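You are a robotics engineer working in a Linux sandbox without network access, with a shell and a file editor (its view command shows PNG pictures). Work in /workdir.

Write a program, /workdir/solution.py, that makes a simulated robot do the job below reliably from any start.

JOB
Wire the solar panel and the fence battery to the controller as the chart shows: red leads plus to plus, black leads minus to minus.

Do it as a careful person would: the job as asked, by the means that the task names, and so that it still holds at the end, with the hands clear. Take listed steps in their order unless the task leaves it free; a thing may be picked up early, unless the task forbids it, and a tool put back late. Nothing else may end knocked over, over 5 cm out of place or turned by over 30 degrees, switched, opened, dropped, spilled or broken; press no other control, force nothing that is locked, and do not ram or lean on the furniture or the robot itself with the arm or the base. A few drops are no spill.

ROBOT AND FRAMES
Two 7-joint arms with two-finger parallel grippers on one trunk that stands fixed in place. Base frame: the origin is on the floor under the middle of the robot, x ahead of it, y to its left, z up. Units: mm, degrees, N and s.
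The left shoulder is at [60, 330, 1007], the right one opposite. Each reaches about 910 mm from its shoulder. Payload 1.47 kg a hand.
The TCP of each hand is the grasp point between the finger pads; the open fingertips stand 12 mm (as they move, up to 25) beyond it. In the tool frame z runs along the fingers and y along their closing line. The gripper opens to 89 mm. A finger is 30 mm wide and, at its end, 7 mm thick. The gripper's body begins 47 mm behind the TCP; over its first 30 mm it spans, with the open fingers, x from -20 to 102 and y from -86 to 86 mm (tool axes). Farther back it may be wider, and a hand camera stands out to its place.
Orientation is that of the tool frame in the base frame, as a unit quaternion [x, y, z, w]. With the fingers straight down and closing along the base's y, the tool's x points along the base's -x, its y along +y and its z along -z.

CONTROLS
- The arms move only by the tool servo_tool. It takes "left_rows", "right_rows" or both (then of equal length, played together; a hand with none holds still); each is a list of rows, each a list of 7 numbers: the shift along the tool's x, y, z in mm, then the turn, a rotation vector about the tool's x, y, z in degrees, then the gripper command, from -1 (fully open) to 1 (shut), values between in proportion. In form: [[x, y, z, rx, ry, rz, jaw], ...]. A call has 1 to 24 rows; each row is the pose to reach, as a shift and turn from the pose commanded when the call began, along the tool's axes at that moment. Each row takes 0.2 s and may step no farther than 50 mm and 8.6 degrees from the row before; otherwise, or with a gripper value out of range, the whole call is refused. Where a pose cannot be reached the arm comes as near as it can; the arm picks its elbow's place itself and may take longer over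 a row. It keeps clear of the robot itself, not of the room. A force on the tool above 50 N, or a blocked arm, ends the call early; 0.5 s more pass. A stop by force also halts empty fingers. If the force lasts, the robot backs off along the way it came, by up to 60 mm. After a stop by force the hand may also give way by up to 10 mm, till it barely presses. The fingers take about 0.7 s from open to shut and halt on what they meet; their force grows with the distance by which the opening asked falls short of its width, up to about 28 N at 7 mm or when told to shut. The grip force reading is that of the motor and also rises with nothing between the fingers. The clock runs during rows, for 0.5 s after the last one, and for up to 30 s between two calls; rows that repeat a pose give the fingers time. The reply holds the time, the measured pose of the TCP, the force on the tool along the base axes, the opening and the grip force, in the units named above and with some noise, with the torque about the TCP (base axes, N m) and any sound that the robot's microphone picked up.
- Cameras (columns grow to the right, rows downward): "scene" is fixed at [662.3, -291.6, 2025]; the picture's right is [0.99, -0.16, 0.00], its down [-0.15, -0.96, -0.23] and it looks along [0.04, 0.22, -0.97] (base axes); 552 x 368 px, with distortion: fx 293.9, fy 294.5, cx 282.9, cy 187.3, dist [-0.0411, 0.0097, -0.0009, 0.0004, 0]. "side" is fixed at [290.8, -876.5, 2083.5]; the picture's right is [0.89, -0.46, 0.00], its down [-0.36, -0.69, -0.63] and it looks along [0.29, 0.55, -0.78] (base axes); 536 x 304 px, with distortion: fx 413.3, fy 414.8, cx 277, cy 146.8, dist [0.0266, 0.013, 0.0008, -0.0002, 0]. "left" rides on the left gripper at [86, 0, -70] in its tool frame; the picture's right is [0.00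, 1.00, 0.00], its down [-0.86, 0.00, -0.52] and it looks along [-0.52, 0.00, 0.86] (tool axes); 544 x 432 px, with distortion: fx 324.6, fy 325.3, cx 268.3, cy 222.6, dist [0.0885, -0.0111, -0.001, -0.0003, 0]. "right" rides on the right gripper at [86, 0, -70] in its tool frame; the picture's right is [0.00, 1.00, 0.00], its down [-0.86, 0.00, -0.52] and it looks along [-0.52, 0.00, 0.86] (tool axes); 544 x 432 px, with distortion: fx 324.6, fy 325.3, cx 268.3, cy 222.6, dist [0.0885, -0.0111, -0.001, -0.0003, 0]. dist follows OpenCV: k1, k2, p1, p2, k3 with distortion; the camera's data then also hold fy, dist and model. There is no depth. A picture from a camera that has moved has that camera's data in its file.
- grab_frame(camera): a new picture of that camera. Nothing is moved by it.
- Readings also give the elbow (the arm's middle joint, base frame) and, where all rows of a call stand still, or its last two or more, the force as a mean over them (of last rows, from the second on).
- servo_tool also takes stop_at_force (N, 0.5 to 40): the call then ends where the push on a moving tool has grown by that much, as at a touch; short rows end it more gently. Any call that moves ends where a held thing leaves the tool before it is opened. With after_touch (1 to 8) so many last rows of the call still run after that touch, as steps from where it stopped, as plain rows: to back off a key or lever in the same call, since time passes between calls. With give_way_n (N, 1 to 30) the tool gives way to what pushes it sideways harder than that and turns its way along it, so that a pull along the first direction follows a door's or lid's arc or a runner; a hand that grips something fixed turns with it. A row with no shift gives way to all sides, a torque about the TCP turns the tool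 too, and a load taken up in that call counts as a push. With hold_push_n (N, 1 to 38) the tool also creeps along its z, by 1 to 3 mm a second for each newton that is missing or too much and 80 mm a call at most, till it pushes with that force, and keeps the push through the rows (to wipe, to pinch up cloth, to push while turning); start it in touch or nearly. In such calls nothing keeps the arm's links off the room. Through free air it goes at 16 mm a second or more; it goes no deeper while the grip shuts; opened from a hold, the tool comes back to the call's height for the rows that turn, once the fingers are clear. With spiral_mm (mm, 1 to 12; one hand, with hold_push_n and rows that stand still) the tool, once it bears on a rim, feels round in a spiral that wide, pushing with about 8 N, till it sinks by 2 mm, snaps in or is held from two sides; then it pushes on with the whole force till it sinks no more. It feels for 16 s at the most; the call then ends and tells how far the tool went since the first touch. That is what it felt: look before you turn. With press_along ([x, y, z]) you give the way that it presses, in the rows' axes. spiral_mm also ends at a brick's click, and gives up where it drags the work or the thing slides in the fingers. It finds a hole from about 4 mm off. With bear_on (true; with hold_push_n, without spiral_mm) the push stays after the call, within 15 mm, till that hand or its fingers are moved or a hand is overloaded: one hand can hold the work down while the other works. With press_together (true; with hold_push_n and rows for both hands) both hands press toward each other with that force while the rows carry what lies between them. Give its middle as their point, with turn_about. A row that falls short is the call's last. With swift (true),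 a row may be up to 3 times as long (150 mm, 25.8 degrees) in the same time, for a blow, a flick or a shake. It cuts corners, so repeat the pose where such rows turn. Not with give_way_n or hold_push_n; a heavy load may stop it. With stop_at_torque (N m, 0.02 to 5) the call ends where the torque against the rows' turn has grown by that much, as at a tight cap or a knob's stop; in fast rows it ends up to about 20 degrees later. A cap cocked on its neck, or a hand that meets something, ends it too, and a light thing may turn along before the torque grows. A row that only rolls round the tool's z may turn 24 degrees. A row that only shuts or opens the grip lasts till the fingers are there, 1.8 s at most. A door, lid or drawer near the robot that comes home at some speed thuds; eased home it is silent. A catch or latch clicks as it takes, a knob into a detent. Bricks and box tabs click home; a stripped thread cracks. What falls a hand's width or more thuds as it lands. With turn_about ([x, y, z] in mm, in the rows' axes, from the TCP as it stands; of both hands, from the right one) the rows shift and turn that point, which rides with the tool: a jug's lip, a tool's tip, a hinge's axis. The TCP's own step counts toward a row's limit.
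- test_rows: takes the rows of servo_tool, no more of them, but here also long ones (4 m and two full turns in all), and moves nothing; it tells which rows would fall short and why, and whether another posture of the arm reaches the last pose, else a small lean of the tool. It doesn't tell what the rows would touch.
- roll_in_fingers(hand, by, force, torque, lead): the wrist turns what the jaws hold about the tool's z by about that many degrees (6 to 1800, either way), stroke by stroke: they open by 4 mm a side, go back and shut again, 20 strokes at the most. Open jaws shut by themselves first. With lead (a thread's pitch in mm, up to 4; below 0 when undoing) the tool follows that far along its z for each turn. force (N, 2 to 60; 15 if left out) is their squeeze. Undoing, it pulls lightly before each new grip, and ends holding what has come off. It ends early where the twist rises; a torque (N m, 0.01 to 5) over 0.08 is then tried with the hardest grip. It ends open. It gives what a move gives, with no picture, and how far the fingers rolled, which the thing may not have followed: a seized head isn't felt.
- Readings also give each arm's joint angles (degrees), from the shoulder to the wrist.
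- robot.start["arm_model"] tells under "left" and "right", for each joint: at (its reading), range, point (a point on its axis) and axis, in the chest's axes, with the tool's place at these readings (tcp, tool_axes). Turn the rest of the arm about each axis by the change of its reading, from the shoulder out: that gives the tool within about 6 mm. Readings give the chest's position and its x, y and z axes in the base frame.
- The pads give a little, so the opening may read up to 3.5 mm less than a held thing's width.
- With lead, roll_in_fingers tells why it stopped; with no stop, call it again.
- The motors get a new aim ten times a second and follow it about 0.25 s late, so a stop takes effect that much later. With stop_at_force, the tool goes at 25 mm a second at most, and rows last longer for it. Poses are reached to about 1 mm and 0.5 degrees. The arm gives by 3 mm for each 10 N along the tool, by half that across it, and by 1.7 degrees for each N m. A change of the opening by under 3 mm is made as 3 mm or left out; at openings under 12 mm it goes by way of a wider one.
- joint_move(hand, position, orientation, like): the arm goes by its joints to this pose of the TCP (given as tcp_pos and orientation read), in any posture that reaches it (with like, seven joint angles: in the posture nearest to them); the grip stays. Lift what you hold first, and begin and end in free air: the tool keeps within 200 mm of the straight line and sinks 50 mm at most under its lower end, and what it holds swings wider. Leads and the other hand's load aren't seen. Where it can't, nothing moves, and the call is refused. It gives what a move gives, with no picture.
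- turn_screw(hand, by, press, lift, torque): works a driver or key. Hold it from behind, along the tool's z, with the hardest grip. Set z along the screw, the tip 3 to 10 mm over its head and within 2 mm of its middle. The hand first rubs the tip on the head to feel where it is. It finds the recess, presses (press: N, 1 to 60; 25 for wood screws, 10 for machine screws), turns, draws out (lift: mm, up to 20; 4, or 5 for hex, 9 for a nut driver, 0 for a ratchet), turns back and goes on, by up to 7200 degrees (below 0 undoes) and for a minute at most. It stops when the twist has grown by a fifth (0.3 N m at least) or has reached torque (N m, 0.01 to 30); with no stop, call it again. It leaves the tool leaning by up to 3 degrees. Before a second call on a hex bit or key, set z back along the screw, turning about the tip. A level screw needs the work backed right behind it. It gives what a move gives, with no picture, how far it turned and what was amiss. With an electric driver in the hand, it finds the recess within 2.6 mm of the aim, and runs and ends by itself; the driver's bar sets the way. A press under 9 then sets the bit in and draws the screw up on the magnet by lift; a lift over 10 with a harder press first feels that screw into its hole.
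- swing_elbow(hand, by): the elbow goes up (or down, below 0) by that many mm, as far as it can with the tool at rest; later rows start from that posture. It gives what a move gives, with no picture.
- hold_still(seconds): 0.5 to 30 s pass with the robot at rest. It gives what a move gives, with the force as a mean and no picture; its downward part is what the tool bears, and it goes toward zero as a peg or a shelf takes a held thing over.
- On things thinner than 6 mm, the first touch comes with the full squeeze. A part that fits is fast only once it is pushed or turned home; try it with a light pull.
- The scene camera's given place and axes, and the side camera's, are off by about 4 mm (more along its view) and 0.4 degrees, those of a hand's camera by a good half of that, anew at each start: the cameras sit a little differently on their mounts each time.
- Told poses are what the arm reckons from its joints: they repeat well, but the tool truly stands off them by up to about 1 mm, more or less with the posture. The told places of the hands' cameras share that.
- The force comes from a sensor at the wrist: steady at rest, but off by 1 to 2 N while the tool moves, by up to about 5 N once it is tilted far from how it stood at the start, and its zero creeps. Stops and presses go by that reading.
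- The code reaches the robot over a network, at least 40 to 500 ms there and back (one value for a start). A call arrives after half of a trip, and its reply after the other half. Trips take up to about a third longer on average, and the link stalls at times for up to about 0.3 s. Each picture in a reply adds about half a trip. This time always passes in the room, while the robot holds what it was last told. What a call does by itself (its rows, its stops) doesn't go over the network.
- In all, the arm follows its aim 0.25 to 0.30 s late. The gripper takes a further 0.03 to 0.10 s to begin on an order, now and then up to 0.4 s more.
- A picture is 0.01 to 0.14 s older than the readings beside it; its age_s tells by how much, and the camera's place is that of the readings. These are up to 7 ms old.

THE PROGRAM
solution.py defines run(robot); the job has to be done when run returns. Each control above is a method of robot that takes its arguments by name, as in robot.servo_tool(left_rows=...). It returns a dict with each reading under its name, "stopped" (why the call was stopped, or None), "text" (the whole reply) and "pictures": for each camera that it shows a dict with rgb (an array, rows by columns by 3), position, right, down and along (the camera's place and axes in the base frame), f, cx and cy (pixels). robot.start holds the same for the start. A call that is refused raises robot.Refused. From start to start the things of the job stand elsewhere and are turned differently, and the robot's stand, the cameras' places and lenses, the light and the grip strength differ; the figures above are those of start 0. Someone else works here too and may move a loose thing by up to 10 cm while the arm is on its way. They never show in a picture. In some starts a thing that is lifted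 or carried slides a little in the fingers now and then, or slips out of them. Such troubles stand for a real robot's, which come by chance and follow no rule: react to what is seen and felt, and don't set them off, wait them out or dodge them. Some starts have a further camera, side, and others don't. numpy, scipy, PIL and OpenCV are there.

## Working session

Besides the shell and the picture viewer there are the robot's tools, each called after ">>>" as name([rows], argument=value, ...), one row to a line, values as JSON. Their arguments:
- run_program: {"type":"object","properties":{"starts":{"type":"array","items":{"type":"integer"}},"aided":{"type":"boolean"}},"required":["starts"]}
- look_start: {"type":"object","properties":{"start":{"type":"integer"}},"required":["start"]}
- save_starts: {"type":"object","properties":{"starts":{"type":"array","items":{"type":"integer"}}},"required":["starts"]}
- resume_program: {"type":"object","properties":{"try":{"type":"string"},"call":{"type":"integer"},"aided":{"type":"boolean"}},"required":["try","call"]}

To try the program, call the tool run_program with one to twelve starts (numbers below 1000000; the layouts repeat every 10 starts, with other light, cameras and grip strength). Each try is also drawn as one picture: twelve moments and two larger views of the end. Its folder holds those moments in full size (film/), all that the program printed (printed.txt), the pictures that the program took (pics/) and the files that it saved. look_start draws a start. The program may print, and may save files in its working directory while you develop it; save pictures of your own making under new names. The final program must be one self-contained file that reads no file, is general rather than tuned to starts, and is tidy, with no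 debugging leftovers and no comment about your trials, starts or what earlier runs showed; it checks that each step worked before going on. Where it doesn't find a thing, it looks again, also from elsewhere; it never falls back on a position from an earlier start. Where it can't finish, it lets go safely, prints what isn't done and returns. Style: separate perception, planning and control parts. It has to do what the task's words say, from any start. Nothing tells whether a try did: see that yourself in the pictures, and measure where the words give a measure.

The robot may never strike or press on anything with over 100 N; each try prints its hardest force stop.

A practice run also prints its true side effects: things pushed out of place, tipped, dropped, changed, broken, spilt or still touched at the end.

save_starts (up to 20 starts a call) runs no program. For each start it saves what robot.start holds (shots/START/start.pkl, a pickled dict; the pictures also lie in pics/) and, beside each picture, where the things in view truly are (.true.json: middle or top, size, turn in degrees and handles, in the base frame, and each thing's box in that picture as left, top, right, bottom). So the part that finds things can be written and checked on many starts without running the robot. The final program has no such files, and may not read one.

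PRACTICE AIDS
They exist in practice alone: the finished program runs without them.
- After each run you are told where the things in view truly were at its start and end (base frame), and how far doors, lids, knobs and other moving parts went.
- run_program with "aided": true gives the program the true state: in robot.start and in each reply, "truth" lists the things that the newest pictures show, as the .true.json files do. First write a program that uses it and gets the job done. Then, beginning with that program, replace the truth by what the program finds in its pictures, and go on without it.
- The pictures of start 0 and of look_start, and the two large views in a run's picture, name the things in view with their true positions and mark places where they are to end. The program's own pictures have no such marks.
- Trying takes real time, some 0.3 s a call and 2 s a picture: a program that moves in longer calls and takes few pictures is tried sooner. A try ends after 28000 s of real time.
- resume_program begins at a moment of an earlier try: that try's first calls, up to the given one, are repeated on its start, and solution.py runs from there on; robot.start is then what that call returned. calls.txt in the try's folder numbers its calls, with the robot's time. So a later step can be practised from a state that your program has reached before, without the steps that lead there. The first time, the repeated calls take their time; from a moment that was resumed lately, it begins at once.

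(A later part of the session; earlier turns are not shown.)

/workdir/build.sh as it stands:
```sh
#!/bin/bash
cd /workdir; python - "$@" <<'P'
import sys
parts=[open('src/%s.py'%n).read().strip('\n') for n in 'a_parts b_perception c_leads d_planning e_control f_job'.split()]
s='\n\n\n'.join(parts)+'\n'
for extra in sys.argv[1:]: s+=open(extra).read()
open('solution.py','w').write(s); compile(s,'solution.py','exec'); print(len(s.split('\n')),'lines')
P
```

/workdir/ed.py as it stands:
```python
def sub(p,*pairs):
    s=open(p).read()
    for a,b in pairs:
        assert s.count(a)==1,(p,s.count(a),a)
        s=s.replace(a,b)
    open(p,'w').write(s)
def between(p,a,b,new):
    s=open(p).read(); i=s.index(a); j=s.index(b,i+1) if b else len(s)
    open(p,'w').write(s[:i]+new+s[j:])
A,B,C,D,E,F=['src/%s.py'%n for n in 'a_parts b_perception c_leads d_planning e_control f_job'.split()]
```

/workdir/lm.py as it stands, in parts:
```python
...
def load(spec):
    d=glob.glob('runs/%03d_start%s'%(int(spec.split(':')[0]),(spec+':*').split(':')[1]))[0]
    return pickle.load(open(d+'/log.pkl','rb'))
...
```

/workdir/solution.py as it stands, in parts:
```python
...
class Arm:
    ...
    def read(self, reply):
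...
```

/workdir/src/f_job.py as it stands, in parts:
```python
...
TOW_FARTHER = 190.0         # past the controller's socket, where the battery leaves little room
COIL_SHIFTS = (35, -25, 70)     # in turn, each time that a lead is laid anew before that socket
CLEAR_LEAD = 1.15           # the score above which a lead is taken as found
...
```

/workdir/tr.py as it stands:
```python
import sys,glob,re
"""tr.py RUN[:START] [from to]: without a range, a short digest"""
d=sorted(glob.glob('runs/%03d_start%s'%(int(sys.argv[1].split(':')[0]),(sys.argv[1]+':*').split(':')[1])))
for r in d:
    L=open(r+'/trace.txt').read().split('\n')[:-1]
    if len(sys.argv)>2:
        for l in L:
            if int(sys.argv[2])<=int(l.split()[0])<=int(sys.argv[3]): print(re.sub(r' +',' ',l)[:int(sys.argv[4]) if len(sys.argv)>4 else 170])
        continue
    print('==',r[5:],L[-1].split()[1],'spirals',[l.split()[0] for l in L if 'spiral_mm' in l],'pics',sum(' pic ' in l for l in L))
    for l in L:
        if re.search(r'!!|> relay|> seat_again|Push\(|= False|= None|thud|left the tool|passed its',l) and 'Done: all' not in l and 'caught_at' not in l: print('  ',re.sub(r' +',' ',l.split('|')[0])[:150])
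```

>>> resume_program(try="runs/043_start223", call=86, aided=true)

```text
start 223: the program ran to its end; ended at 502 s after 123 calls; force stops 0; side effects: none; picture: runs/050_start223/film.png
truly, at the start (base frame, mm): red lead middle [604.0, 569.0, 743.0]; red plug middle [715.0, 558.0, 747.0], turned -110.0 degrees; red plug middle [697.0, 507.0, 747.0], turned -110.0 degrees; black lead middle [534.0, 331.0, 743.0]; black plug middle [641.0, 361.0, 747.0], turned -88.0 degrees; black plug middle [643.0, 307.0, 747.0], turned -88.0 degrees; red lead middle [757.0, -293.0, 743.0]; red plug middle [853.0, -237.0, 747.0], turned -74.0 degrees; red plug middle [868.0, -289.0, 747.0], turned -73.0 degrees; black lead middle [563.0, -403.0, 743.0]; black plug middle [673.0, -395.0, 747.0], turned -100.0 degrees; black plug middle [664.0, -448.0, 747.0], turned -100.0 degrees; fence battery middle [705.0, -190.0, 793.0], turned -121.0 degrees
truly, at the end (base frame, mm): red lead middle [604.0, 569.0, 743.0]; red plug middle [715.0, 558.0, 747.0], turned -110.0 degrees; red plug middle [697.0, 507.0, 747.0], turned -110.0 degrees; black lead middle [534.0, 331.0, 743.0]; black plug middle [641.0, 361.0, 747.0], turned -88.0 degrees; black plug middle [643.0, 307.0, 747.0], turned -88.0 degrees; red lead middle [577.0, 2.0, 751.0]; red plug middle [687.0, 10.0, 778.0], turned -90.0 degrees; red plug middle [647.0, 60.0, 747.0], turned -38.0 degrees; black lead middle [563.0, -403.0, 743.0]; black plug middle [673.0, -395.0, 747.0], turned -100.0 degrees; black plug middle [664.0, -448.0, 747.0], turned -100.0 degrees; fence battery middle [704.0, -190.0, 793.0], turned -123.0 degrees
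35 None ['r[687,10,778]/1', 'r[660,28,747]/36']
-25 P([655.2 -38.3 749.4] 3 s1.12) ['r[687,10,778]/0', 'r[655,-37,747]/3']
70 P([648.2  57.5 749.4] 52 s1.12) ['r[687,10,778]/0', 'r[647,60,747]/52']
Not done: no plug is seated in the battery's plus socket, the battery's minus socket, the controller's battery minus socket, the controller's panel minus socket, the panel's minus socket, the controller's panel plus socket, the panel's plus socket.
TRUTH r[715, 558, 747]/-20 r[697, 507, 747]/-20 b[641, 361, 747]/2 b[643, 307, 747]/2 r[687, 10, 778]/0 r[647, 60, 747]/52 b[673, -395, 747]/-10 b[664, -448, 747]/-10 BAT[704, -190, 793]/-33
time 502.1 calls 123
```

```bash
cd /workdir && sed -i 's/COIL_SHIFTS = (35, -25, 70)/COIL_SHIFTS = (60, 35, -25)/' src/f_job.py && ./build.sh dev.py x8.py
```

```text
1920 lines
```

>>> run_program(starts=[230,232,233,234,235,238,240,245], aided=true)

```text
start 230: the program ran to its end; ended at 1352 s after 641 calls; force stops 0; side effects: none; picture: runs/051_start230/film.png
truly, at the start (base frame, mm): red lead middle [551.0, 420.0, 743.0]; red plug middle [646.0, 479.0, 747.0], turned -73.0 degrees; red plug middle [662.0, 427.0, 747.0], turned -73.0 degrees; black lead middle [586.0, 305.0, 743.0]; black plug middle [670.0, 377.0, 747.0], turned -63.0 degrees; black plug middle [695.0, 329.0, 747.0], turned -63.0 degrees; red lead middle [568.0, -335.0, 743.0]; red plug middle [676.0, -307.0, 747.0], turned -89.0 degrees; red plug middle [677.0, -361.0, 747.0], turned -89.0 degrees; black lead middle [718.0, -381.0, 743.0]; black plug middle [784.0, -286.0, 747.0], turned -69.0 degrees; black plug middle [803.0, -336.0, 747.0], turned -69.0 degrees; fence battery middle [653.0, -105.0, 793.0], turned -68.0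 degrees
truly, at the end (base frame, mm): red lead middle [583.0, 191.0, 765.0]; red plug middle [686.0, 265.0, 778.0], turned -90.0 degrees; red plug middle [686.0, 114.0, 778.0], turned -90.0 degrees; black lead middle [587.0, 153.0, 767.0]; black plug middle [687.0, 70.0, 778.0], turned -90.0 degrees; black plug middle [687.0, 220.0, 778.0], turned 90.0 degrees; red lead middle [544.0, -12.0, 762.0]; red plug middle [686.0, 10.0, 778.0], turned -90.0 degrees; red plug middle [525.0, -82.0, 778.0], turned -74.0 degrees; black lead middle [543.0, -47.0, 778.0]; black plug middle [686.0, -33.0, 778.0], turned -93.0 degrees; black plug middle [538.0, -124.0, 778.0], turned -75.0 degrees; fence battery middle [590.0, -87.0, 793.0], turned -74.0 degrees
PRELUDE goal [602. -46. -15.] [Push(90 0.00 150), Push(270 -0.45 80)]
PRELUDE end at call 79 [615, -57, 793]/-3
BATTERY home [616. -57.  -3.] end [590. -87.  16.] d 39 turn 19
Done: all eight plugs are seated.
TRUTH r[686, 265, 778]/0 r[686, 114, 778]/0 b[687, 70, 778]/0~91 b[687, 220, 778]/-180 r[686, 10, 778]/0 r[525, -82, 778]/16~91 b[686, -33, 778]/-3 b[538, -124, 778]/15 BAT[590, -87, 793]/16
time 1351.2 calls 641

start 232: the program ran to its end; ended at 864 s after 511 calls; force stops 0; side effects: none; picture: runs/051_start232/film.png
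truly, at the start (base frame, mm): red lead middle [598.0, 600.0, 743.0]; red plug middle [708.0, 582.0, 747.0], turned -113.0 degrees; red plug middle [687.0, 532.0, 747.0], turned -113.0 degrees; black lead middle [576.0, 284.0, 743.0]; black plug middle [648.0, 369.0, 747.0], turned -54.0 degrees; black plug middle [679.0, 325.0, 747.0], turned -54.0 degrees; red lead middle [788.0, -142.0, 743.0]; red plug middle [890.0, -188.0, 747.0], turned -128.0 degrees; red plug middle [855.0, -229.0, 747.0], turned -128.0 degrees; black lead middle [694.0, -511.0, 743.0]; black plug middle [764.0, -425.0, 747.0], turned -53.0 degrees; black plug middle [797.0, -468.0, 747.0], turned -53.0 degrees; fence battery middle [624.0, -88.0, 793.0], turned -70.0 degrees
truly, at the end (base frame, mm): red lead middle [584.0, 190.0, 761.0]; red plug middle [687.0, 265.0, 778.0], turned -90.0 degrees; red plug middle [686.0, 114.0, 778.0], turned -90.0 degrees; black lead middle [585.0, 145.0, 759.0]; black plug middle [686.0, 221.0, 778.0], turned -90.0 degrees; black plug middle [687.0, 69.0, 778.0], turned -90.0 degrees; red lead middle [788.0, -142.0, 743.0]; red plug middle [890.0, -188.0, 747.0], turned -128.0 degrees; red plug middle [855.0, -229.0, 747.0], turned -128.0 degrees; black lead middle [594.0, -149.0, 769.0]; black plug middle [655.0, -245.0, 778.0], turned -58.0 degrees; black plug middle [686.0, -35.0, 778.0], turned -90.0 degrees; fence battery middle [694.0, -194.0, 793.0], turned -57.0 degrees
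PRELUDE goal [ 687. -180.   37.] [Push(0 0.00 10), Push(270 0.15 110)]
PRELUDE end at call 58 [682, -178, 793]/37
Setback at the controller's battery plus socket: the red lead cannot be reached
Setback at the controller's battery plus socket: the red lead cannot be reached
Setback at the controller's battery plus socket: the red lead cannot be reached
Setback at the controller's battery plus socket: the red lead cannot be reached
Setback at the controller's battery plus socket: the red lead cannot be reached
Setback at the controller's battery plus socket: the red lead cannot be reached
Setback at the controller's battery plus socket: the red lead cannot be reached
Setback at the controller's battery plus socket: the red lead cannot be reached
Setback at the controller's battery plus socket: the red lead cannot be reached
Setback at the controller's battery plus socket: the red lead cannot be reached
Setback at the controller's battery plus socket: the red lead cannot be reached
Setback at the controller's battery plus socket: the red lead cannot be reached
too many setbacks
TRUTH r[687, 265, 778]/0 r[686, 114, 778]/0 b[686, 221, 778]/0~91 b[687, 69, 778]/0 r[890, -188, 747]/-38 r[855, -229, 747]/-38 b[655, -245, 778]/32 b[686, -35, 778]/0 BAT[694, -194, 793]/33
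time 863.9 calls 511

start 233: the program ran to its end; ended at 857 s after 451 calls; force stops 0; side effects: none; picture: runs/051_start233/film.png
truly, at the start (base frame, mm): red lead middle [604.0, 569.0, 743.0]; red plug middle [715.0, 558.0, 747.0], turned -110.0 degrees; red plug middle [697.0, 507.0, 747.0], turned -110.0 degrees; black lead middle [534.0, 331.0, 743.0]; black plug middle [641.0, 361.0, 747.0], turned -88.0 degrees; black plug middle [643.0, 307.0, 747.0], turned -88.0 degrees; red lead middle [757.0, -293.0, 743.0]; red plug middle [853.0, -237.0, 747.0], turned -74.0 degrees; red plug middle [868.0, -289.0, 747.0], turned -73.0 degrees; black lead middle [563.0, -403.0, 743.0]; black plug middle [673.0, -395.0, 747.0], turned -100.0 degrees; black plug middle [664.0, -448.0, 747.0], turned -100.0 degrees
truly, at the end (base frame, mm): red lead middle [584.0, 190.0, 761.0]; red plug middle [686.0, 265.0, 778.0], turned -90.0 degrees; red plug middle [687.0, 115.0, 778.0], turned -90.0 degrees; black lead middle [585.0, 145.0, 759.0]; black plug middle [687.0, 220.0, 778.0], turned -90.0 degrees; black plug middle [687.0, 70.0, 778.0], turned -90.0 degrees; red lead middle [592.0, -69.0, 771.0]; red plug middle [687.0, -141.0, 778.0], turned 116.0 degrees; red plug middle [686.0, 10.0, 778.0], turned -90.0 degrees; black lead middle [600.0, -110.0, 765.0]; black plug middle [683.0, -186.0, 778.0], turned -95.0 degrees; black plug middle [687.0, -35.0, 778.0], turned -90.0 degrees; fence battery middle [745.0, -169.0, 793.0], turned -95.0 degrees
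PRELUDE goal [614. -64.  25.] [Push(0 0.45 40), Push(90 0.45 30)]
PRELUDE end at call 89 [745, -169, 793]/-5
BATTERY home [ 748. -168.   -5.] end [ 748. -169.   -5.] d 1 turn 0
Done: all eight plugs are seated.
TRUTH r[686, 265, 778]/0 r[687, 115, 778]/0~91 b[687, 220, 778]/0 b[687, 70, 778]/0~91 r[687, -141, 778]/-154~91 r[686, 10, 778]/0 b[683, -186, 778]/-5~91 b[687, -35, 778]/0 BAT[745, -169, 793]/-5
time 856.9 calls 451

start 234: the program ran to its end; ended at 853 s after 415 calls; force stops 0; side effects: none; picture: runs/051_start234/film.png
truly, at the start (base frame, mm): red lead middle [716.0, 513.0, 743.0]; red plug middle [821.0, 549.0, 747.0], turned -85.0 degrees; red plug middle [825.0, 495.0, 747.0], turned -85.0 degrees; black lead middle [545.0, 313.0, 743.0]; black plug middle [643.0, 365.0, 747.0], turned -76.0 degrees; black plug middle [656.0, 312.0, 747.0], turned -76.0 degrees; red lead middle [605.0, -337.0, 743.0]; red plug middle [708.0, -294.0, 747.0], turned -81.0 degrees; red plug middle [716.0, -347.0, 747.0], turned -81.0 degrees; black lead middle [567.0, -494.0, 743.0]; black plug middle [648.0, -418.0, 747.0], turned -61.0 degrees; black plug middle [674.0, -466.0, 747.0], turned -61.0 degrees; fence battery middle [618.0, -66.0, 793.0], turned -54.0 degrees
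truly, at the end (base frame, mm): red lead middle [584.0, 190.0, 761.0]; red plug middle [687.0, 265.0, 778.0], turned -90.0 degrees; red plug middle [687.0, 114.0, 778.0], turned -90.0 degrees; black lead middle [585.0, 145.0, 759.0]; black plug middle [687.0, 221.0, 778.0], turned -90.0 degrees; black plug middle [687.0, 70.0, 778.0], turned -90.0 degrees; red lead middle [565.0, -80.0, 768.0]; red plug middle [588.0, -183.0, 778.0], turned -83.0 degrees; red plug middle [687.0, 10.0, 778.0], turned -89.0 degrees; black lead middle [561.0, -120.0, 775.0]; black plug middle [594.0, -227.0, 778.0], turned -83.0 degrees; black plug middle [687.0, -35.0, 778.0], turned -89.0 degrees; fence battery middle [651.0, -197.0, 793.0], turned -82.0 degrees
PRELUDE goal [ 653. -166.   -8.] [Push(270 -0.30 130), Push(90 -0.15 20)]
PRELUDE end at call 65 [655, -168, 793]/-6
BATTERY home [ 657. -169.   -6.] end [ 652. -197.    8.] d 28 turn 14
Done: all eight plugs are seated.
TRUTH r[687, 265, 778]/0~91 r[687, 114, 778]/0 b[687, 221, 778]/0 b[687, 70, 778]/0 r[588, -183, 778]/7 r[687, 10, 778]/1 b[594, -227, 778]/7~91 b[687, -35, 778]/1 BAT[651, -197, 793]/8
time 852.3 calls 415

start 235: the program ran to its end; ended at 1079 s after 496 calls; force stops 0; side effects: none; picture: runs/051_start235/film.png
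truly, at the start (base frame, mm): red lead middle [758.0, 412.0, 743.0]; red plug middle [842.0, 485.0, 747.0], turned -63.0 degrees; red plug middle [867.0, 437.0, 747.0], turned -63.0 degrees; black lead middle [578.0, 452.0, 743.0]; black plug middle [689.0, 451.0, 747.0], turned -104.0 degrees; black plug middle [675.0, 399.0, 747.0], turned -104.0 degrees; red lead middle [559.0, -270.0, 743.0]; red plug middle [669.0, -285.0, 747.0], turned -111.0 degrees; red plug middle [649.0, -335.0, 747.0], turned -111.0 degrees; black lead middle [662.0, -422.0, 743.0]; black plug middle [772.0, -434.0, 747.0], turned -110.0 degrees; black plug middle [753.0, -485.0, 747.0], turned -110.0 degrees; fence battery middle [647.0, -150.0, 793.0], turned -116.0 degrees
truly, at the end (base frame, mm): red lead middle [584.0, 191.0, 760.0]; red plug middle [687.0, 266.0, 778.0], turned -90.0 degrees; red plug middle [687.0, 115.0, 778.0], turned -90.0 degrees; black lead middle [585.0, 145.0, 759.0]; black plug middle [686.0, 220.0, 778.0], turned -90.0 degrees; black plug middle [686.0, 70.0, 778.0], turned -90.0 degrees; red lead middle [563.0, -57.0, 768.0]; red plug middle [686.0, 10.0, 778.0], turned 90.0 degrees; red plug middle [584.0, -159.0, 778.0], turned 88.0 degrees; black lead middle [558.0, -101.0, 771.0]; black plug middle [583.0, -204.0, 778.0], turned -92.0 degrees; black plug middle [686.0, -35.0, 778.0], turned -89.0 degrees; fence battery middle [644.0, -183.0, 793.0], turned -91.0 degrees
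PRELUDE goal [ 638. -100.    5.] [Push(180 0.30 30), Push(90 0.45 50)]
PRELUDE end at call 78 [625, -156, 793]/-12
Setback at the controller's battery plus socket: the hand met something
BATTERY home [ 628. -157.  -12.] end [ 647. -184.   -1.] d 33 turn 10
Done: all eight plugs are seated.
TRUTH r[687, 266, 778]/0 r[687, 115, 778]/0~91 b[686, 220, 778]/0 b[686, 70, 778]/0~91 r[686, 10, 778]/-180 r[584, -159, 778]/178 b[583, -204, 778]/-2 b[686, -35, 778]/1~89 BAT[644, -183, 793]/-1
time 1078.6 calls 496

start 238: the program ran to its end; ended at 702 s after 361 calls; force stops 0; side effects: none; picture: runs/051_start238/film.png
truly, at the start (base frame, mm): red lead middle [651.0, 501.0, 743.0]; red plug middle [745.0, 562.0, 747.0], turned -71.0 degrees; red plug middle [762.0, 510.0, 747.0], turned -71.0 degrees; black lead middle [625.0, 432.0, 769.0]; black plug middle [728.0, 388.0, 749.0], turned 158.0 degrees; black plug middle [688.0, 356.0, 747.0], turned -165.0 degrees; red lead middle [660.0, -294.0, 743.0]; red plug middle [772.0, -291.0, 747.0], turned -102.0 degrees; red plug middle [760.0, -343.0, 747.0], turned -102.0 degrees; black lead middle [603.0, -421.0, 743.0]; black plug middle [714.0, -424.0, 747.0], turned -106.0 degrees; black plug middle [700.0, -476.0, 747.0], turned -106.0 degrees; fence battery middle [699.0, -171.0, 793.0], turned -117.0 degrees
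truly, at the end (base frame, mm): red lead middle [583.0, 189.0, 764.0]; red plug middle [686.0, 265.0, 778.0], turned -90.0 degrees; red plug middle [687.0, 114.0, 778.0], turned -90.0 degrees; black lead middle [585.0, 150.0, 761.0]; black plug middle [686.0, 220.0, 778.0], turned -90.0 degrees; black plug middle [686.0, 70.0, 778.0], turned -62.0 degrees; red lead middle [586.0, -37.0, 761.0]; red plug middle [656.0, -124.0, 778.0], turned -118.0 degrees; red plug middle [686.0, 10.0, 778.0], turned -90.0 degrees; black lead middle [578.0, -75.0, 763.0]; black plug middle [636.0, -164.0, 778.0], turned -117.0 degrees; black plug middle [685.0, -34.0, 778.0], turned -90.0 degrees; fence battery middle [699.0, -171.0, 793.0], turned -117.0 degrees
PRELUDE goal [ 611. -199.  -14.] []
PRELUDE end at call 26 [1015, -209, 873]/21
BATTERY home [ 702. -172.  -27.] end [ 702. -172.  -27.] d 0 turn 0
Done: all eight plugs are seated.
TRUTH r[686, 265, 778]/0 r[687, 114, 778]/0~91 b[686, 220, 778]/0 b[686, 70, 778]/28 r[656, -124, 778]/-28~91 r[686, 10, 778]/0 b[636, -164, 778]/-27 b[685, -34, 778]/0 BAT[699, -171, 793]/-27
time 702.3 calls 361

start 240: the program ran to its end; ended at 956 s after 472 calls; force stops 0; side effects: none; picture: runs/051_start240/film.png
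truly, at the start (base frame, mm): red lead middle [551.0, 420.0, 743.0]; red plug middle [646.0, 479.0, 747.0], turned -73.0 degrees; red plug middle [662.0, 427.0, 747.0], turned -73.0 degrees; black lead middle [586.0, 305.0, 743.0]; black plug middle [670.0, 377.0, 747.0], turned -63.0 degrees; black plug middle [695.0, 329.0, 747.0], turned -63.0 degrees; red lead middle [568.0, -335.0, 743.0]; red plug middle [676.0, -307.0, 747.0], turned -89.0 degrees; red plug middle [677.0, -361.0, 747.0], turned -89.0 degrees; black lead middle [718.0, -381.0, 743.0]; black plug middle [784.0, -286.0, 747.0], turned -69.0 degrees; black plug middle [803.0, -336.0, 747.0], turned -69.0 degrees
truly, at the end (base frame, mm): red lead middle [583.0, 192.0, 764.0]; red plug middle [686.0, 266.0, 778.0], turned -90.0 degrees; red plug middle [687.0, 115.0, 778.0], turned -90.0 degrees; black lead middle [591.0, 148.0, 771.0]; black plug middle [687.0, 70.0, 778.0], turned -90.0 degrees; black plug middle [686.0, 220.0, 778.0], turned 100.0 degrees; red lead middle [561.0, -46.0, 767.0]; red plug middle [591.0, -127.0, 778.0], turned -84.0 degrees; red plug middle [687.0, 10.0, 778.0], turned -89.0 degrees; black lead middle [581.0, -111.0, 794.0]; black plug middle [687.0, -35.0, 778.0], turned -90.0 degrees; black plug middle [595.0, -172.0, 778.0], turned -85.0 degrees; fence battery middle [654.0, -144.0, 793.0], turned -84.0 degrees
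PRELUDE goal [ 626. -139.  -10.] [Push(90 0.00 150), Push(270 -0.15 180)]
PRELUDE end at call 80 [620, -132, 793]/-7
BATTERY home [ 623. -131.   -7.] end [ 656. -142.    6.] d 35 turn 13
Done: all eight plugs are seated.
TRUTH r[686, 266, 778]/0 r[687, 115, 778]/0 b[687, 70, 778]/0 b[686, 220, 778]/-170 r[591, -127, 778]/6 r[687, 10, 778]/1 b[687, -35, 778]/0 b[595, -172, 778]/5 BAT[654, -144, 793]/6
time 955.5 calls 472

start 245: the program ran to its end; ended at 865 s after 470 calls; force stops 0; side effects: none; picture: runs/051_start245/film.png
truly, at the start (base frame, mm): red lead middle [758.0, 412.0, 743.0]; red plug middle [842.0, 485.0, 747.0], turned -63.0 degrees; red plug middle [867.0, 437.0, 747.0], turned -63.0 degrees; black lead middle [578.0, 452.0, 743.0]; black plug middle [689.0, 451.0, 747.0], turned -104.0 degrees; black plug middle [675.0, 399.0, 747.0], turned -104.0 degrees; red lead middle [559.0, -270.0, 743.0]; red plug middle [669.0, -285.0, 747.0], turned -111.0 degrees; red plug middle [649.0, -335.0, 747.0], turned -111.0 degrees; black lead middle [662.0, -422.0, 743.0]; black plug middle [772.0, -434.0, 747.0], turned -110.0 degrees; black plug middle [753.0, -485.0, 747.0], turned -110.0 degrees; fence battery middle [647.0, -150.0, 793.0], turned -116.0 degrees
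truly, at the end (base frame, mm): red lead middle [584.0, 190.0, 761.0]; red plug middle [687.0, 266.0, 778.0], turned -90.0 degrees; red plug middle [686.0, 115.0, 778.0], turned -90.0 degrees; black lead middle [584.0, 145.0, 759.0]; black plug middle [686.0, 220.0, 778.0], turned -90.0 degrees; black plug middle [687.0, 70.0, 778.0], turned -90.0 degrees; red lead middle [552.0, -2.0, 763.0]; red plug middle [548.0, -84.0, 778.0], turned -109.0 degrees; red plug middle [687.0, 10.0, 778.0], turned -90.0 degrees; black lead middle [547.0, -43.0, 769.0]; black plug middle [534.0, -127.0, 778.0], turned -108.0 degrees; black plug middle [686.0, -35.0, 778.0], turned -90.0 degrees; fence battery middle [598.0, -124.0, 793.0], turned -108.0 degrees
PRELUDE goal [602. -69. -12.] [Push(180 0.45 60), Push(90 -0.15 70)]
PRELUDE end at call 57 [599, -80, 793]/-10
BATTERY home [602. -81. -10.] end [ 601. -126.  -18.] d 45 turn -9
Done: all eight plugs are seated.
TRUTH r[687, 266, 778]/0 r[686, 115, 778]/0~91 b[686, 220, 778]/0 b[687, 70, 778]/0 r[548, -84, 778]/-19 r[687, 10, 778]/0 b[534, -127, 778]/-18 b[686, -35, 778]/0 BAT[598, -124, 793]/-18
time 864.8 calls 470
```

```bash
cd /workdir; python tr.py 051:232 58 130 330 | grep -v "^ *[0-9]* [0-9]*s \. \|elbow by" | sed 's/ | .*//' | head -40; python tr.py 051:235 | head -12
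```

```text
 58 98s pic 11 find_battery H([ 549. -280. 928.] 37 58) q [ -96 58 81 140 -104 2 31]
 58 98s tracked_battery = battery([ 642.7 -205.5 779.8] 37.6)
 58 98s !! PRELUDE end at call 58 [682, -178, 793]/37
 63 105s pic 12 survey H([506. 199. 929.] -15 50) q [ -91 60 103 152 -117 42 77]
 65 107s pic 13 survey H([530. 21. 930.] -25 50) q [ -51 55 92 134 -117 48 85]
 68 110s pic 14 survey H([ 450. 451. 1050.] 10 20) q [-118 64 129 132 -56 80 36]
 68 110s mount_error = [[-0.2 -0.1 0.9], .] 
 70 113s pic 15 survey H([ 497. -240. 928.] 10 50) q [-100 59 106 156 -116 42 78]
 72 114s pic 16 survey H([451. -81. 931.] -10 56) q [-53 33 108 146 -99 74 124]
 75 118s pic 17 survey H([ 450. -450. 1050.] -10 20) q [-119 64 129 132 -57 80 36]
 75 118s mount_error = [[-0.2 -0.5 -0.4], .] 
 75 118s find_devices = {panel:panel([703.5 243.7 774.6] -0.0), controller:controller([702.7 39.5 774.8] 0.0)} 
 75 118s find_devices = {panel:panel([701.1 242.9 777.8] -0.3), controller:controller([700.9 39.9 777.8] 0.2)} 
 75 118s find_devices = {battery:battery([ 643.3 -206. 777.8] 37.8)} 
 81 126s pic 18 find_battery H([ 550. -278. 926.] 38 58) q [ -95 59 80 140 -103 2 28]
 81 126s tracked_battery = battery([ 643.1 -205.2 777.8] 37.7)
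 81 126s pushes_aside = [Push(270 -0.30 20)] 
 86 137s pic 19 find_leads H([ 553. -350. 1014.] 0 33) q [-100 59 115 133 -75 60 46]
 88 141s pic 20 find_leads H([ 694. -351. 1014.] -0 33) q [-71 56 94 105 -77 59 41]
 88 141s find_leads = {black:L(P([ 793.5 -465.7 746.8] 37 s0.88) P([ 761.5 -422.9 746.8] 38 s0.84) s1.55), red:L(P([ 887.3 -184.5 746.8] -38 s1.21) P([ 852.5 -225.1 746.8] -37 s1.21) s1.81)}
 88 141s > relay red L(P([ 887.3 -184.5 746.8] -38 s1.21) P([ 852.5 -225.1 746.8] -37 s1.21) s1.81)
 88 141s caught_at = None 
 88 141s takeable_handle = None 
 96 159s SHORT at H([636. -99. 828.] 124 -5) q [-23. 70. 79. 84. -73. 84. -66.] goal [H([ 625. -102. 828.] 128 -6), H([ 635. -107. 828.] 125 -6), H([ 644. -113. 828.] 122 -6)] ["right joints allow a turn about the tool's z of: [250.0, -110.0]"]
 110 176s pic 21 find_battery H([ 552. -279. 926.] 32 58) q [ -88 59 102 150 55 -28 -106]
 112 181s tracked_battery = battery([ 653.1 -217.1 777.8] 33.2)
 112 181s pushes_aside = [] 
 112 181s > connect the controller's battery plus socket 0
 114 182s pic 22 find_leads H([ 554. -350. 1015.] 0 33) q [-97 64 115 133 -78 65 47]
 116 187s pic 23 find_leads H([ 694. -350. 1014.] -0 33) q [-70 61 97 104 -81 63 41]
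 116 187s find_leads = {black:L(P([ 794.1 -466.3 746.8] 37 s0.88) P([ 761.9 -423.5 746.8] 38 s0.85) s1.55), red:L(P([ 853.7 -225.1 746.8] -38 s1.23) P([ 888.7 -184.9 746.8] -38 s1.20) s1.75)}
 116 187s > relay red L(P([ 853.7 -225.1 746.8] -38 s1.23) P([ 888.7 -184.9 746.8] -38 s1.20) s1.75)
 116 187s caught_at = None 
 116 187s takeable_handle = None 
 116 187s !! Setback at the controller's battery plus socket: the red lead cannot be reached
 116 187s > recover
 116 187s > check_sockets -1
 122 196s pic 24 find_battery H([ 554. -282. 926.] 33 58) q [ -95 59 82 139 -116 6 44]
 122 196s tracked_battery = battery([ 653. -217.4 777.8] 33.0)
 122 196s pushes_aside = [] 
== 051_start235 1079s spirals [] pics 62
    24 41s !! PRELUDE goal [ 638. -100. 5.] [Push(180 0.30 30), Push(90 0.45 50)]
    66 123s . [ 559.5 -137.8 789. ] f [-2. -0.4 0.6] w 74.9 stopped in row 2 (right hand): the held thing left the tool;
    71 129s . [ 558.5 -137.9 789. ] f [-0.2 -0.4 0.4] w 79.9 stopped in row 2 (right hand): the held thing left the tool;
    78 140s !! PRELUDE end at call 78 [625, -156, 793]/-12
    99 171s pushes_aside = [Push(270 0.30 30), Push(0 0.15 30)] 
    104 186s > relay red L(P([ 668.9 -285.9 749.1] -22 s1.19) P([ 649.5 -335.5 749.1] -22 s1.18) s2.10)
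    111 211s . [ 523.8 -224.8 942.3] f [-0.1 -0.4 0.4] w 0.0 stopped in row 10 (right hand): the held thing left the tool
    111 211s !! Setback at the controller's battery plus socket: the hand met something
    117 218s pushes_aside = [Push(270 0.30 30), Push(0 0.15 30)] 
    122 235s > relay red L(P([ 586.1 -274.9 749.1] -20 s1.16) P([ 579.5 -240.3 749.1] -2 s0.99) s1.49)
    138 293s pushes_aside = [Push(270 0.30 30), Push(0 0.15 30)] 
```

```bash
cd /workdir && cat tlead.py; cat layouts.py | head -30; python - <<'P'
import json,glob
for s in (2,):
    for f in glob.glob('shots/%d/pics/*scene.true.json'%s):
        d=json.load(open(f))
        for t in (d if isinstance(d,list) else d.get('things',d)): print(t if len(str(t))<260 else str(t)[:260])
P
```

```text
import time,sys,os,pickle
os.environ['OMP_NUM_THREADS']='1'; os.environ['OPENBLAS_NUM_THREADS']='1'
for f in 'a_parts b_perception c_leads d_planning'.split(): exec(open('src/%s.py'%f).read())
from multiprocessing import Pool
C=Device('controller',np.array([700,40,778.]),0);P=Device('panel',np.array([700,243,778.]),0); fixed=np.vstack([C.boxes,P.boxes])
def ulead(x,y,h):
    s=np.arange(0,345.1,7.5); pts=[]
    for t in s:
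        if t<130: p=(-27-t,27)
        elif t<215: a=(t-130)/27; p=(-157-27*np.sin(a),27*np.cos(a))
        else: p=(-157+(t-215),-27)
        pts.append((p[0]+107,p[1],0))
    R=level_frame(h); o=np.array([x,y,742.3])
    return Lead([Plug(o+R@(107,k*27,4.7),h,1) for k in (1,-1)],np.array(pts)@R.T+o,2), placed(make_boxes((-80,134,-35,35,0,14)),o,R)
def sample(rng,side):
    while True:
        x,y,h=rng.uniform(600,790),rng.uniform(-215,-50),rng.uniform(-38,38)
        b=battery_at(np.array([x,y,778,h]))
        if box_gaps(b.boxes,fixed).min()>8 and corners(b.boxes)[...,0].min()>528: break
    boxes=np.vstack([fixed,b.boxes]); leads=[]; occ=boxes
    while len(leads)<2:
        a=(rng.uniform(535,815),rng.uniform(-520,-120) if side<0 else rng.uniform(200,610),rng.uniform(-38,38))
        l,bx=ulead(*a)
        if box_gaps(bx,occ).min()>2 and np.abs(l.points[:,1]).max()<(555 if side<0 else 645) and l.points[:,0].max()<945:
            leads.append((tuple(round(v) for v in a),l)); occ=np.vstack([occ,bx])
    return (round(x),round(y),round(h)),boxes,leads
def seen(pose,pt,boxes):
    R=pose.frame; pos=pose.tcp+R@CAMERA_PLACE; ax=np.array([[0,1,0],[-0.857,0,-0.515],[-0.515,0,0.857]])@R.T
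    l=ax@(pt-pos); u,v=l[0]/l[2]*325+268,l[1]/l[2]*325+222
    return 15<u<529 and 12<v<280 and point_gaps(np.linspace(pt,pos,60)[1:],boxes).min()>1
def one(seed):
    rng=np.random.default_rng(seed); side=1 if seed%2 else -1
    bat,boxes,leads=sample(rng,side); out=[]
    spots=[(-100,390),(40,390),(-110,200),(-130,520),(130,300),(-120,40)]
    poses=[view_pose(np.array([700+x,40+side*y,740.]),side,boxes,(0,-side*25,side*25),(33,42),(380,320)) for x,y in spots]
    for k,(a,l) in enumerate(leads):
        cl=Clutter(boxes,[p for _,m in leads for p in m.plugs],leads[1-k][1].points)
        p=takeable_plug(l,side,cl,'controller'); hd=takeable_handle(handles(l,None,False),side,cl,740,535)
        vis=[i for i,q in enumerate(poses) if q is not None and all(seen(q,pl.middle,boxes) for pl in l.plugs)]
        part=[i for i,q in enumerate(poses) if q is not None and any(seen(q,pl.middle,boxes) for pl in l.plugs)]
        hov=p is None or view_pose(p.middle,side,boxes,(p.heading,0,-side*40),(33,45,55),(245,300,360)) is not None
        out.append((seed,side,bat,a,p is not None,hd is not None,vis,part,hov))
    return out
if __name__=='__main__':
    with Pool(2) as p: out=sum(p.map(one,range(int(sys.argv[1])),4),[])
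    n=len(out); print(n,'plug',sum(o[4] for o in out),'handle',sum(o[5] for o in out),'vis',sum(bool(o[6]) for o in out))
    for o in out:
        if not(o[4] or o[5]) or not o[6] or not o[8]: print(o)
import json,glob,pickle
exec(open('src/a_parts.py').read())
def truth(k):
    out={}
    for f in sum([glob.glob('shots/%d/pics/*.true.json'%(k+10*j)) for j in range(4)],[]):
        for t in json.load(open(f))['things']:
            out[(t['name'],tuple(np.round(np.array(t['centre'])/25)))]=t
    res=[]
    for t in out.values():
        if not any(t['name']==r['name'] and np.linalg.norm(np.array(t['centre'])-r['centre'])<20 for r in res): res.append(t)
    return res
class Canvas:
    def __init__(s,sc=0.6):
        s.sc=sc; s.im=np.full((int(560*sc),int(1250*sc),3),255,np.uint8); s.line([[520,-560],[520,650]],(180,180,180))
    def px(s,P): 
        P=np.array(P,float); return np.stack([(660-P[...,1])*s.sc,(1000-P[...,0])*s.sc],-1).round().astype(np.int32)
    def line(s,P,c,t=1,closed=False): cv2.polylines(s.im,[s.px(P)],closed,c,t,cv2.LINE_AA)
    def boxes(s,B,c,t=1):
        for o in corners(B): cv2.polylines(s.im,[cv2.convexHull(s.px(o))],True,c,t,cv2.LINE_AA)
    def text(s,t): cv2.putText(s.im,t,(5,20),0,0.6,(0,0,0),1,cv2.LINE_AA)
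if __name__=='__main__':
    from mont import mont
    ims=[]
    for k in range(10):
        c=Canvas(); c.text(str(k))
        for d in (Device('controller',np.array([700,40,778.]),0),Device('panel',np.array([700,243,778.]),0)): c.boxes(d.boxes,(0,120,0))
        for t in truth(k):
            col=(0,0,255) if 'red' in t['name'] else (0,0,0)
            if 'batt' in t['name']:
                h=t['yaw']+90; c.boxes(Device('battery',np.array([*t['centre'][:2],778])-47.5*direction(h),h).boxes,(0,150,200),2)
{'name': 'red lead', 'centre': [598.0, 600.0, 743.0], 'corners': [[552.0, 642.0, 742.0], [532.0, 598.0, 742.0], [664.0, 542.0, 747.0], [685.0, 592.0, 747.0]], 'top_z': 747.0, 'box': [75, 181, 116, 228]}
{'name': 'red plug', 'centre': [708.0, 582.0, 747.0], 'size': [14.0, 14.0, 54.0], 'yaw': -113.0, 'tilt': 90, 'foot_top_z': [740.0, 754.0], 'box': [102, 167, 114, 181]}
{'name': 'red plug', 'centre': [687.0, 532.0, 747.0], 'size': [14.0, 14.0, 54.0], 'yaw': -113.0, 'tilt': 90, 'foot_top_z': [740.0, 754.0], 'box': [115, 175, 126, 189]}
{'name': 'black lead', 'centre': [576.0, 284.0, 743.0], 'corners': [[627.0, 354.0, 747.0], [514.0, 269.0, 742.0], [546.0, 231.0, 742.0], [659.0, 310.0, 747.0]], 'top_z': 747.0, 'box': [171, 200, 206, 249]}
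{'name': 'black plug', 'centre': [648.0, 369.0, 747.0], 'size': [14.0, 14.0, 54.0], 'yaw': -54.0, 'tilt': 90, 'foot_top_z': [740.0, 754.0], 'box': [164, 193, 172, 208]}
{'name': 'black plug', 'centre': [679.0, 325.0, 747.0], 'size': [14.0, 14.0, 54.0], 'yaw': -54.0, 'tilt': 90, 'foot_top_z': [740.0, 754.0], 'box': [180, 186, 188, 201]}
{'name': 'red lead', 'centre': [788.0, -142.0, 743.0], 'corners': [[762.0, -85.0, 742.0], [725.0, -123.0, 742.0], [836.0, -213.0, 747.0], [871.0, -173.0, 747.0]], 'top_z': 747.0, 'box': [317, 159, 360, 200]}
{'name': 'red plug', 'centre': [890.0, -188.0, 747.0], 'size': [14.0, 14.0, 54.0], 'yaw': -128.0, 'tilt': 90, 'foot_top_z': [740.0, 754.0], 'box': [347, 148, 360, 159]}
{'name': 'red plug', 'centre': [855.0, -229.0, 747.0], 'size': [14.0, 14.0, 54.0], 'yaw': -128.0, 'tilt': 90, 'foot_top_z': [740.0, 754.0], 'box': [360, 159, 371, 171]}
{'name': 'black lead', 'centre': [694.0, -511.0, 743.0], 'corners': [[744.0, -440.0, 747.0], [633.0, -528.0, 742.0], [666.0, -565.0, 742.0], [777.0, -483.0, 747.0]], 'top_z': 747.0, 'box': [431, 199, 472, 248]}
{'name': 'black plug', 'centre': [764.0, -425.0, 747.0], 'size': [14.0, 14.0, 54.0], 'yaw': -53.0, 'tilt': 90, 'foot_top_z': [740.0, 754.0], 'box': [421, 192, 432, 207]}
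{'name': 'black plug', 'centre': [797.0, -468.0, 747.0], 'size': [14.0, 14.0, 54.0], 'yaw': -53.0, 'tilt': 90, 'foot_top_z': [740.0, 754.0], 'box': [435, 185, 446, 200]}
{'name': 'fence battery', 'centre': [624.0, -88.0, 793.0], 'size': [151.0, 98.0, 106.0], 'yaw': -70.0, 'tilt': 0, 'foot_top_z': [740.0, 846.0], 'box': [286, 199, 346, 248]}
```

```bash
cd /workdir && rm -rf old/src_051 && cp -r src old/src_051 && ./build.sh && awk 'length>120 {print FILENAME": "FNR": "length}' solution.py; (python -m pyflakes solution.py 2>/dev/null || echo "no pyflakes"); python - <<'P'
import ast,re,collections
s=open('solution.py').read(); t=ast.parse(s)
names=collections.Counter(re.findall(r'[A-Za-z_]\w*',s))
defs=[n.name for n in ast.walk(t) if isinstance(n,(ast.FunctionDef,ast.ClassDef))]+[x.id for n in t.body if isinstance(n,ast.Assign) for tt in n.targets for x in ast.walk(tt) if isinstance(x,ast.Name)]
print('unused',[d for d in defs if names[d]<2])
P
grep -n -i "truth\|open(\|pickle\|trial\|start [0-9]\|debug\|earlier run" solution.py; grep -n "^TOW_FARTHER\|^COIL_SHIFTS\|^SEATED_GAP\|^CLEAR_LEAD\|^FACE_MIDDLE" -A0 solution.py; sed -n 60,223p src/b_perception.py
```

```text
1820 lines
no pyflakes
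unused ['__str__']
985:FACE_MIDDLE = 1                     # its index in that outline
--
1387:SEATED_GAP = 2.3            # a plug that looks to stand out farther than this is not home
1388:TOW_FARTHER = 190.0         # past the controller's socket, where the battery leaves little room
1389:COIL_SHIFTS = (60, 35, -25)     # in turn, each time that a lead is laid anew before that socket
1390:CLEAR_LEAD = 1.15           # the score above which a lead is taken as found

def spread(poses, local):
    """Model points at each of many poses (x, y, z, heading): an array (poses, points, 3)."""
    ahead, left = direction(poses[:, 3])[:, None], direction(poses[:, 3] + 90.0)[:, None]
    return poses[:, None, :3] + local[:, :1] * ahead + local[:, 1:2] * left + local[:, 2:] * UP


def best_pose(score, pose, steps, counts):
    """The best of a grid of poses around one, with so many steps to each side, and its score."""
    offsets = [step * np.arange(-count, count + 1) for step, count in zip(steps, counts)]
    poses = np.asarray(pose, float) + np.stack(np.meshgrid(*offsets), axis=-1).reshape(-1, len(steps))
    scores = score(poses)
    return poses[scores.argmax()], scores.max()


def polished(score, pose, steps, rounds=3):
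    """A pose refined on ever finer grids, and its score; a step of 0 keeps that coordinate."""
    steps = np.array(steps, float)
    value = -np.inf
    for _ in range(rounds):
        for _ in range(8):
            before = value
            pose, value = best_pose(score, pose, steps, np.where(steps > 0, 2, 0))
            if value <= before:
                break
        steps /= 2
    return pose, value


def outline(*edges):
    """Points along straight edges (start, end, outward normal, count), and the normal at each."""
    points = np.vstack([np.linspace(start, end, count) for start, end, _, count in edges])
    normals = np.vstack([np.tile(normal, (count, 1)) for _, _, normal, count in edges])
    return points, normals.astype(float)


# ---- The camera's place on its mount ---------------------------------------

OPEN_FINGER_EDGES = outline(*[edge for s in (1, -1) for edge in (
    ((16, s * 47, 11.7), (16, s * 50, 11.7), (0, 0, 1), 6),
    ((16, s * 51.4, 10), (16, s * 51.4, 1), (0, s, 0), 6),
    ((11, s * 44.4, 11), (-9, s * 44.4, 11), (0, -s, 0), 6),
    ((-14, s * 44.4, 6), (-14, s * 44.4, -13), (0, -s, 0), 6))])


def mount_error(views):
    """How far the camera truly sits from its told place (tool frame), from where the open fingers show."""
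    points, normals = OPEN_FINGER_EDGES

    def scorer(band):
        def score(errors):
            total = 0.0
            for view in views:
                inner, outer = (view.sample(view.tcp + (points + k * band * normals - errors[:, None]) @ view.tool.T,
                                            view.light)[0] for k in (-1, 1))
                total += np.tanh(np.abs(outer - inner) / 0.5).mean(axis=1)
            return total / len(views)
        return score

    error, _ = best_pose(scorer(1.5), np.zeros(3), (1, 1, 1), (8, 8, 8))
    return polished(scorer(0.6), error, (0.5, 0.5, 0.5))


# ---- Sockets and devices ---------------------------------------------------

DISC_RADIUS = 13.0
DISC_RIM = np.array([(0, np.sin(a), np.cos(a)) for a in np.radians(np.arange(30, 331, 20))])
PAIR_DISCS = (('red', SOCKET_PITCH / 2), ('black', -SOCKET_PITCH / 2))


def disc_score(views, discs, band):
    """A score, 0 to 1, for poses of a face: how clearly the rims of its discs show."""
    def score(poses):
        total = 0.0
        for view, (colour, offset) in itertools.product(views, discs):
            cue = view.red / 0.15 if colour == 'red' else view.light / -0.45
            (inner, seen_in), (outer, seen_out) = (
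                view.sample(spread(poses, DISC_RIM * (DISC_RADIUS + k * band) + (0, offset, 0)), cue, view.clear)
                for k in (-1, 1))
            total += (np.tanh(inner - outer) * seen_in * seen_out).mean(axis=1)
        return total / (len(views) * len(discs))
    return score


def socket_pairs(view, heights):
    """The poses (x, y, z, heading) of all red discs in a view that have a black one to their right."""
    coarse, fine = disc_score([view], PAIR_DISCS, 3.5), disc_score([view], PAIR_DISCS, 1.5)
    pairs = []
    for pixel in view.blobs(view.red > 0.15, 40)[:20]:
        poses = np.array([[*(view.point_at(pixel, z) - PAIR_DISCS[0][1] * direction(heading + 90.0)), heading]
                          for z in heights for heading in np.arange(-180.0, 180.0, 5.0)])
        facing = np.einsum('ij,ij->i', poses[:, :3] - view.position, direction(poses[:, 3])) > 30
        pose, _ = polished(coarse, poses[(coarse(poses) * facing).argmax()], (1.5, 1.5, 0, 3), 2)
        pose, value = polished(fine, pose, (0.8, 0.8, 0, 1.5), 2)
        if value > 0.55:
            pairs.append((value, pose))
    return [pose for _, pose in sorted(pairs, key=lambda pair: -pair[0])]


def device_behind(view, pose):
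    """The device that a socket pair belongs to, told by its colours; None if they are unclear."""
    def colours(points):
        return view.sample(spread(pose[None], np.array(points, float)), view.yellow, view.green, view.clear)

    yellow, _, seen = colours([(0, y, z) for y in (-45, 0, 45) for z in (-22, -10, 5)])
    if np.median(yellow) > 0.1:
        return Device('battery', pose[:3], pose[3])
    greens = {}
    for pair in (LEFT, 0, RIGHT):
        _, green, seen = colours([(x, y - pair * 100, 50) for x in (6, 12, 18) for y in (-12, 0, 12)])
        greens[pair] = np.median(green) > 0.05 if seen.min() > 0.5 else None
    if greens[0] is None or (greens[0] and bool(greens[LEFT]) == bool(greens[RIGHT])):
        return None
    if not greens[0]:
        return Device('panel', pose[:3], pose[3])
    pair = LEFT if greens[LEFT] else RIGHT
    return Device('controller', pose[:3] - pair * CONTROLLER_PAIR * direction(pose[3] + 90.0), pose[3])


def fitted_device(device, views, free_height=False):
    """A device's pose refined on all its discs in several views."""
    pairs = (LEFT, RIGHT) if device.kind == 'controller' else (0,)
    discs = [(colour, pair * CONTROLLER_PAIR + offset) for pair in pairs for colour, offset in PAIR_DISCS]
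    pose = [*device.face, device.heading]
    for band, size in ((3.5, 2.0), (2.5, 1.0), (1.5, 0.8)):
        pose, _ = polished(disc_score(views, discs, band), pose, (size, size, size * free_height, size))
    return Device(device.kind, pose[:3], pose[3])


def find_devices(views, heights):
    """The devices that the views show, by kind. Given several socket heights to try, it measures that too."""
    found = {}
    for view in views:
        for pose in socket_pairs(view, heights):
            device = device_behind(view, pose)
            if device is not None:
                found.setdefault(device.kind, device)
    return {kind: fitted_device(device, views, len(heights) > 1) for kind, device in found.items()}


def find_socket(view, socket):
    """A free socket's pose refined from a near view; None if it is not about where it should be."""
    discs = [(socket.colour, 0.0)]
    pose, _ = best_pose(disc_score([view], discs, 3.0), [*socket.mouth, socket.heading], (1.5, 2, 0, 0), (5, 6, 0, 0))
    pose, value = polished(disc_score([view], discs, 1.5), pose, (0.8, 0.8, 0, 0))
    return Socket(pose[:3], socket.heading, socket.colour) if value > 0.45 else None


def tracked_battery(view, battery):
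    """The battery found again near where it stood, also with plugs in its sockets; None if it is not there."""
    discs = disc_score([view], PAIR_DISCS, 3.5)

    def score(poses):
        beside = spread(poses, np.array([(0, y, z) for y in (-45, 45) for z in (-12, 5)], float))
        return discs(poses) * (np.median(view.sample(beside, view.yellow)[0], axis=1) > 0.08)

    for count in (4, 52):
        pose, value = max((best_pose(score, [*battery.face, battery.heading + turn], (2.5, 2.5, 0, 0),
                                     (count, count, 0, 0)) for turn in np.arange(-40.0, 41.0, 10.0)),
                          key=lambda result: result[1])
        found = fitted_device(Device('battery', pose[:3], pose[3]), [view])
        if value > 0.3 and disc_score([view], PAIR_DISCS, 1.5)(np.array([[*found.face, found.heading]]))[0] > 0.45:
            return found
    return None
```

```bash
cd /workdir && python - <<'P'
exec(open('ed.py').read())
sub(F,("COIL_SHIFTS = (60, 35, -25)     # in turn, each time that a lead is laid anew before that socket","COIL_SHIFTS = 60, 35, -25   # in turn, each time that a lead is laid anew before that socket"))
sub(D,("FACE_MIDDLE = 1                     # its index in that outline","FACE_MIDDLE = 1                     # the index in that outline of the socket face's middle"))
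P
./build.sh && awk 'length>120' solution.py; cp solution.py old/final_052.py
```

```text
1820 lines
```

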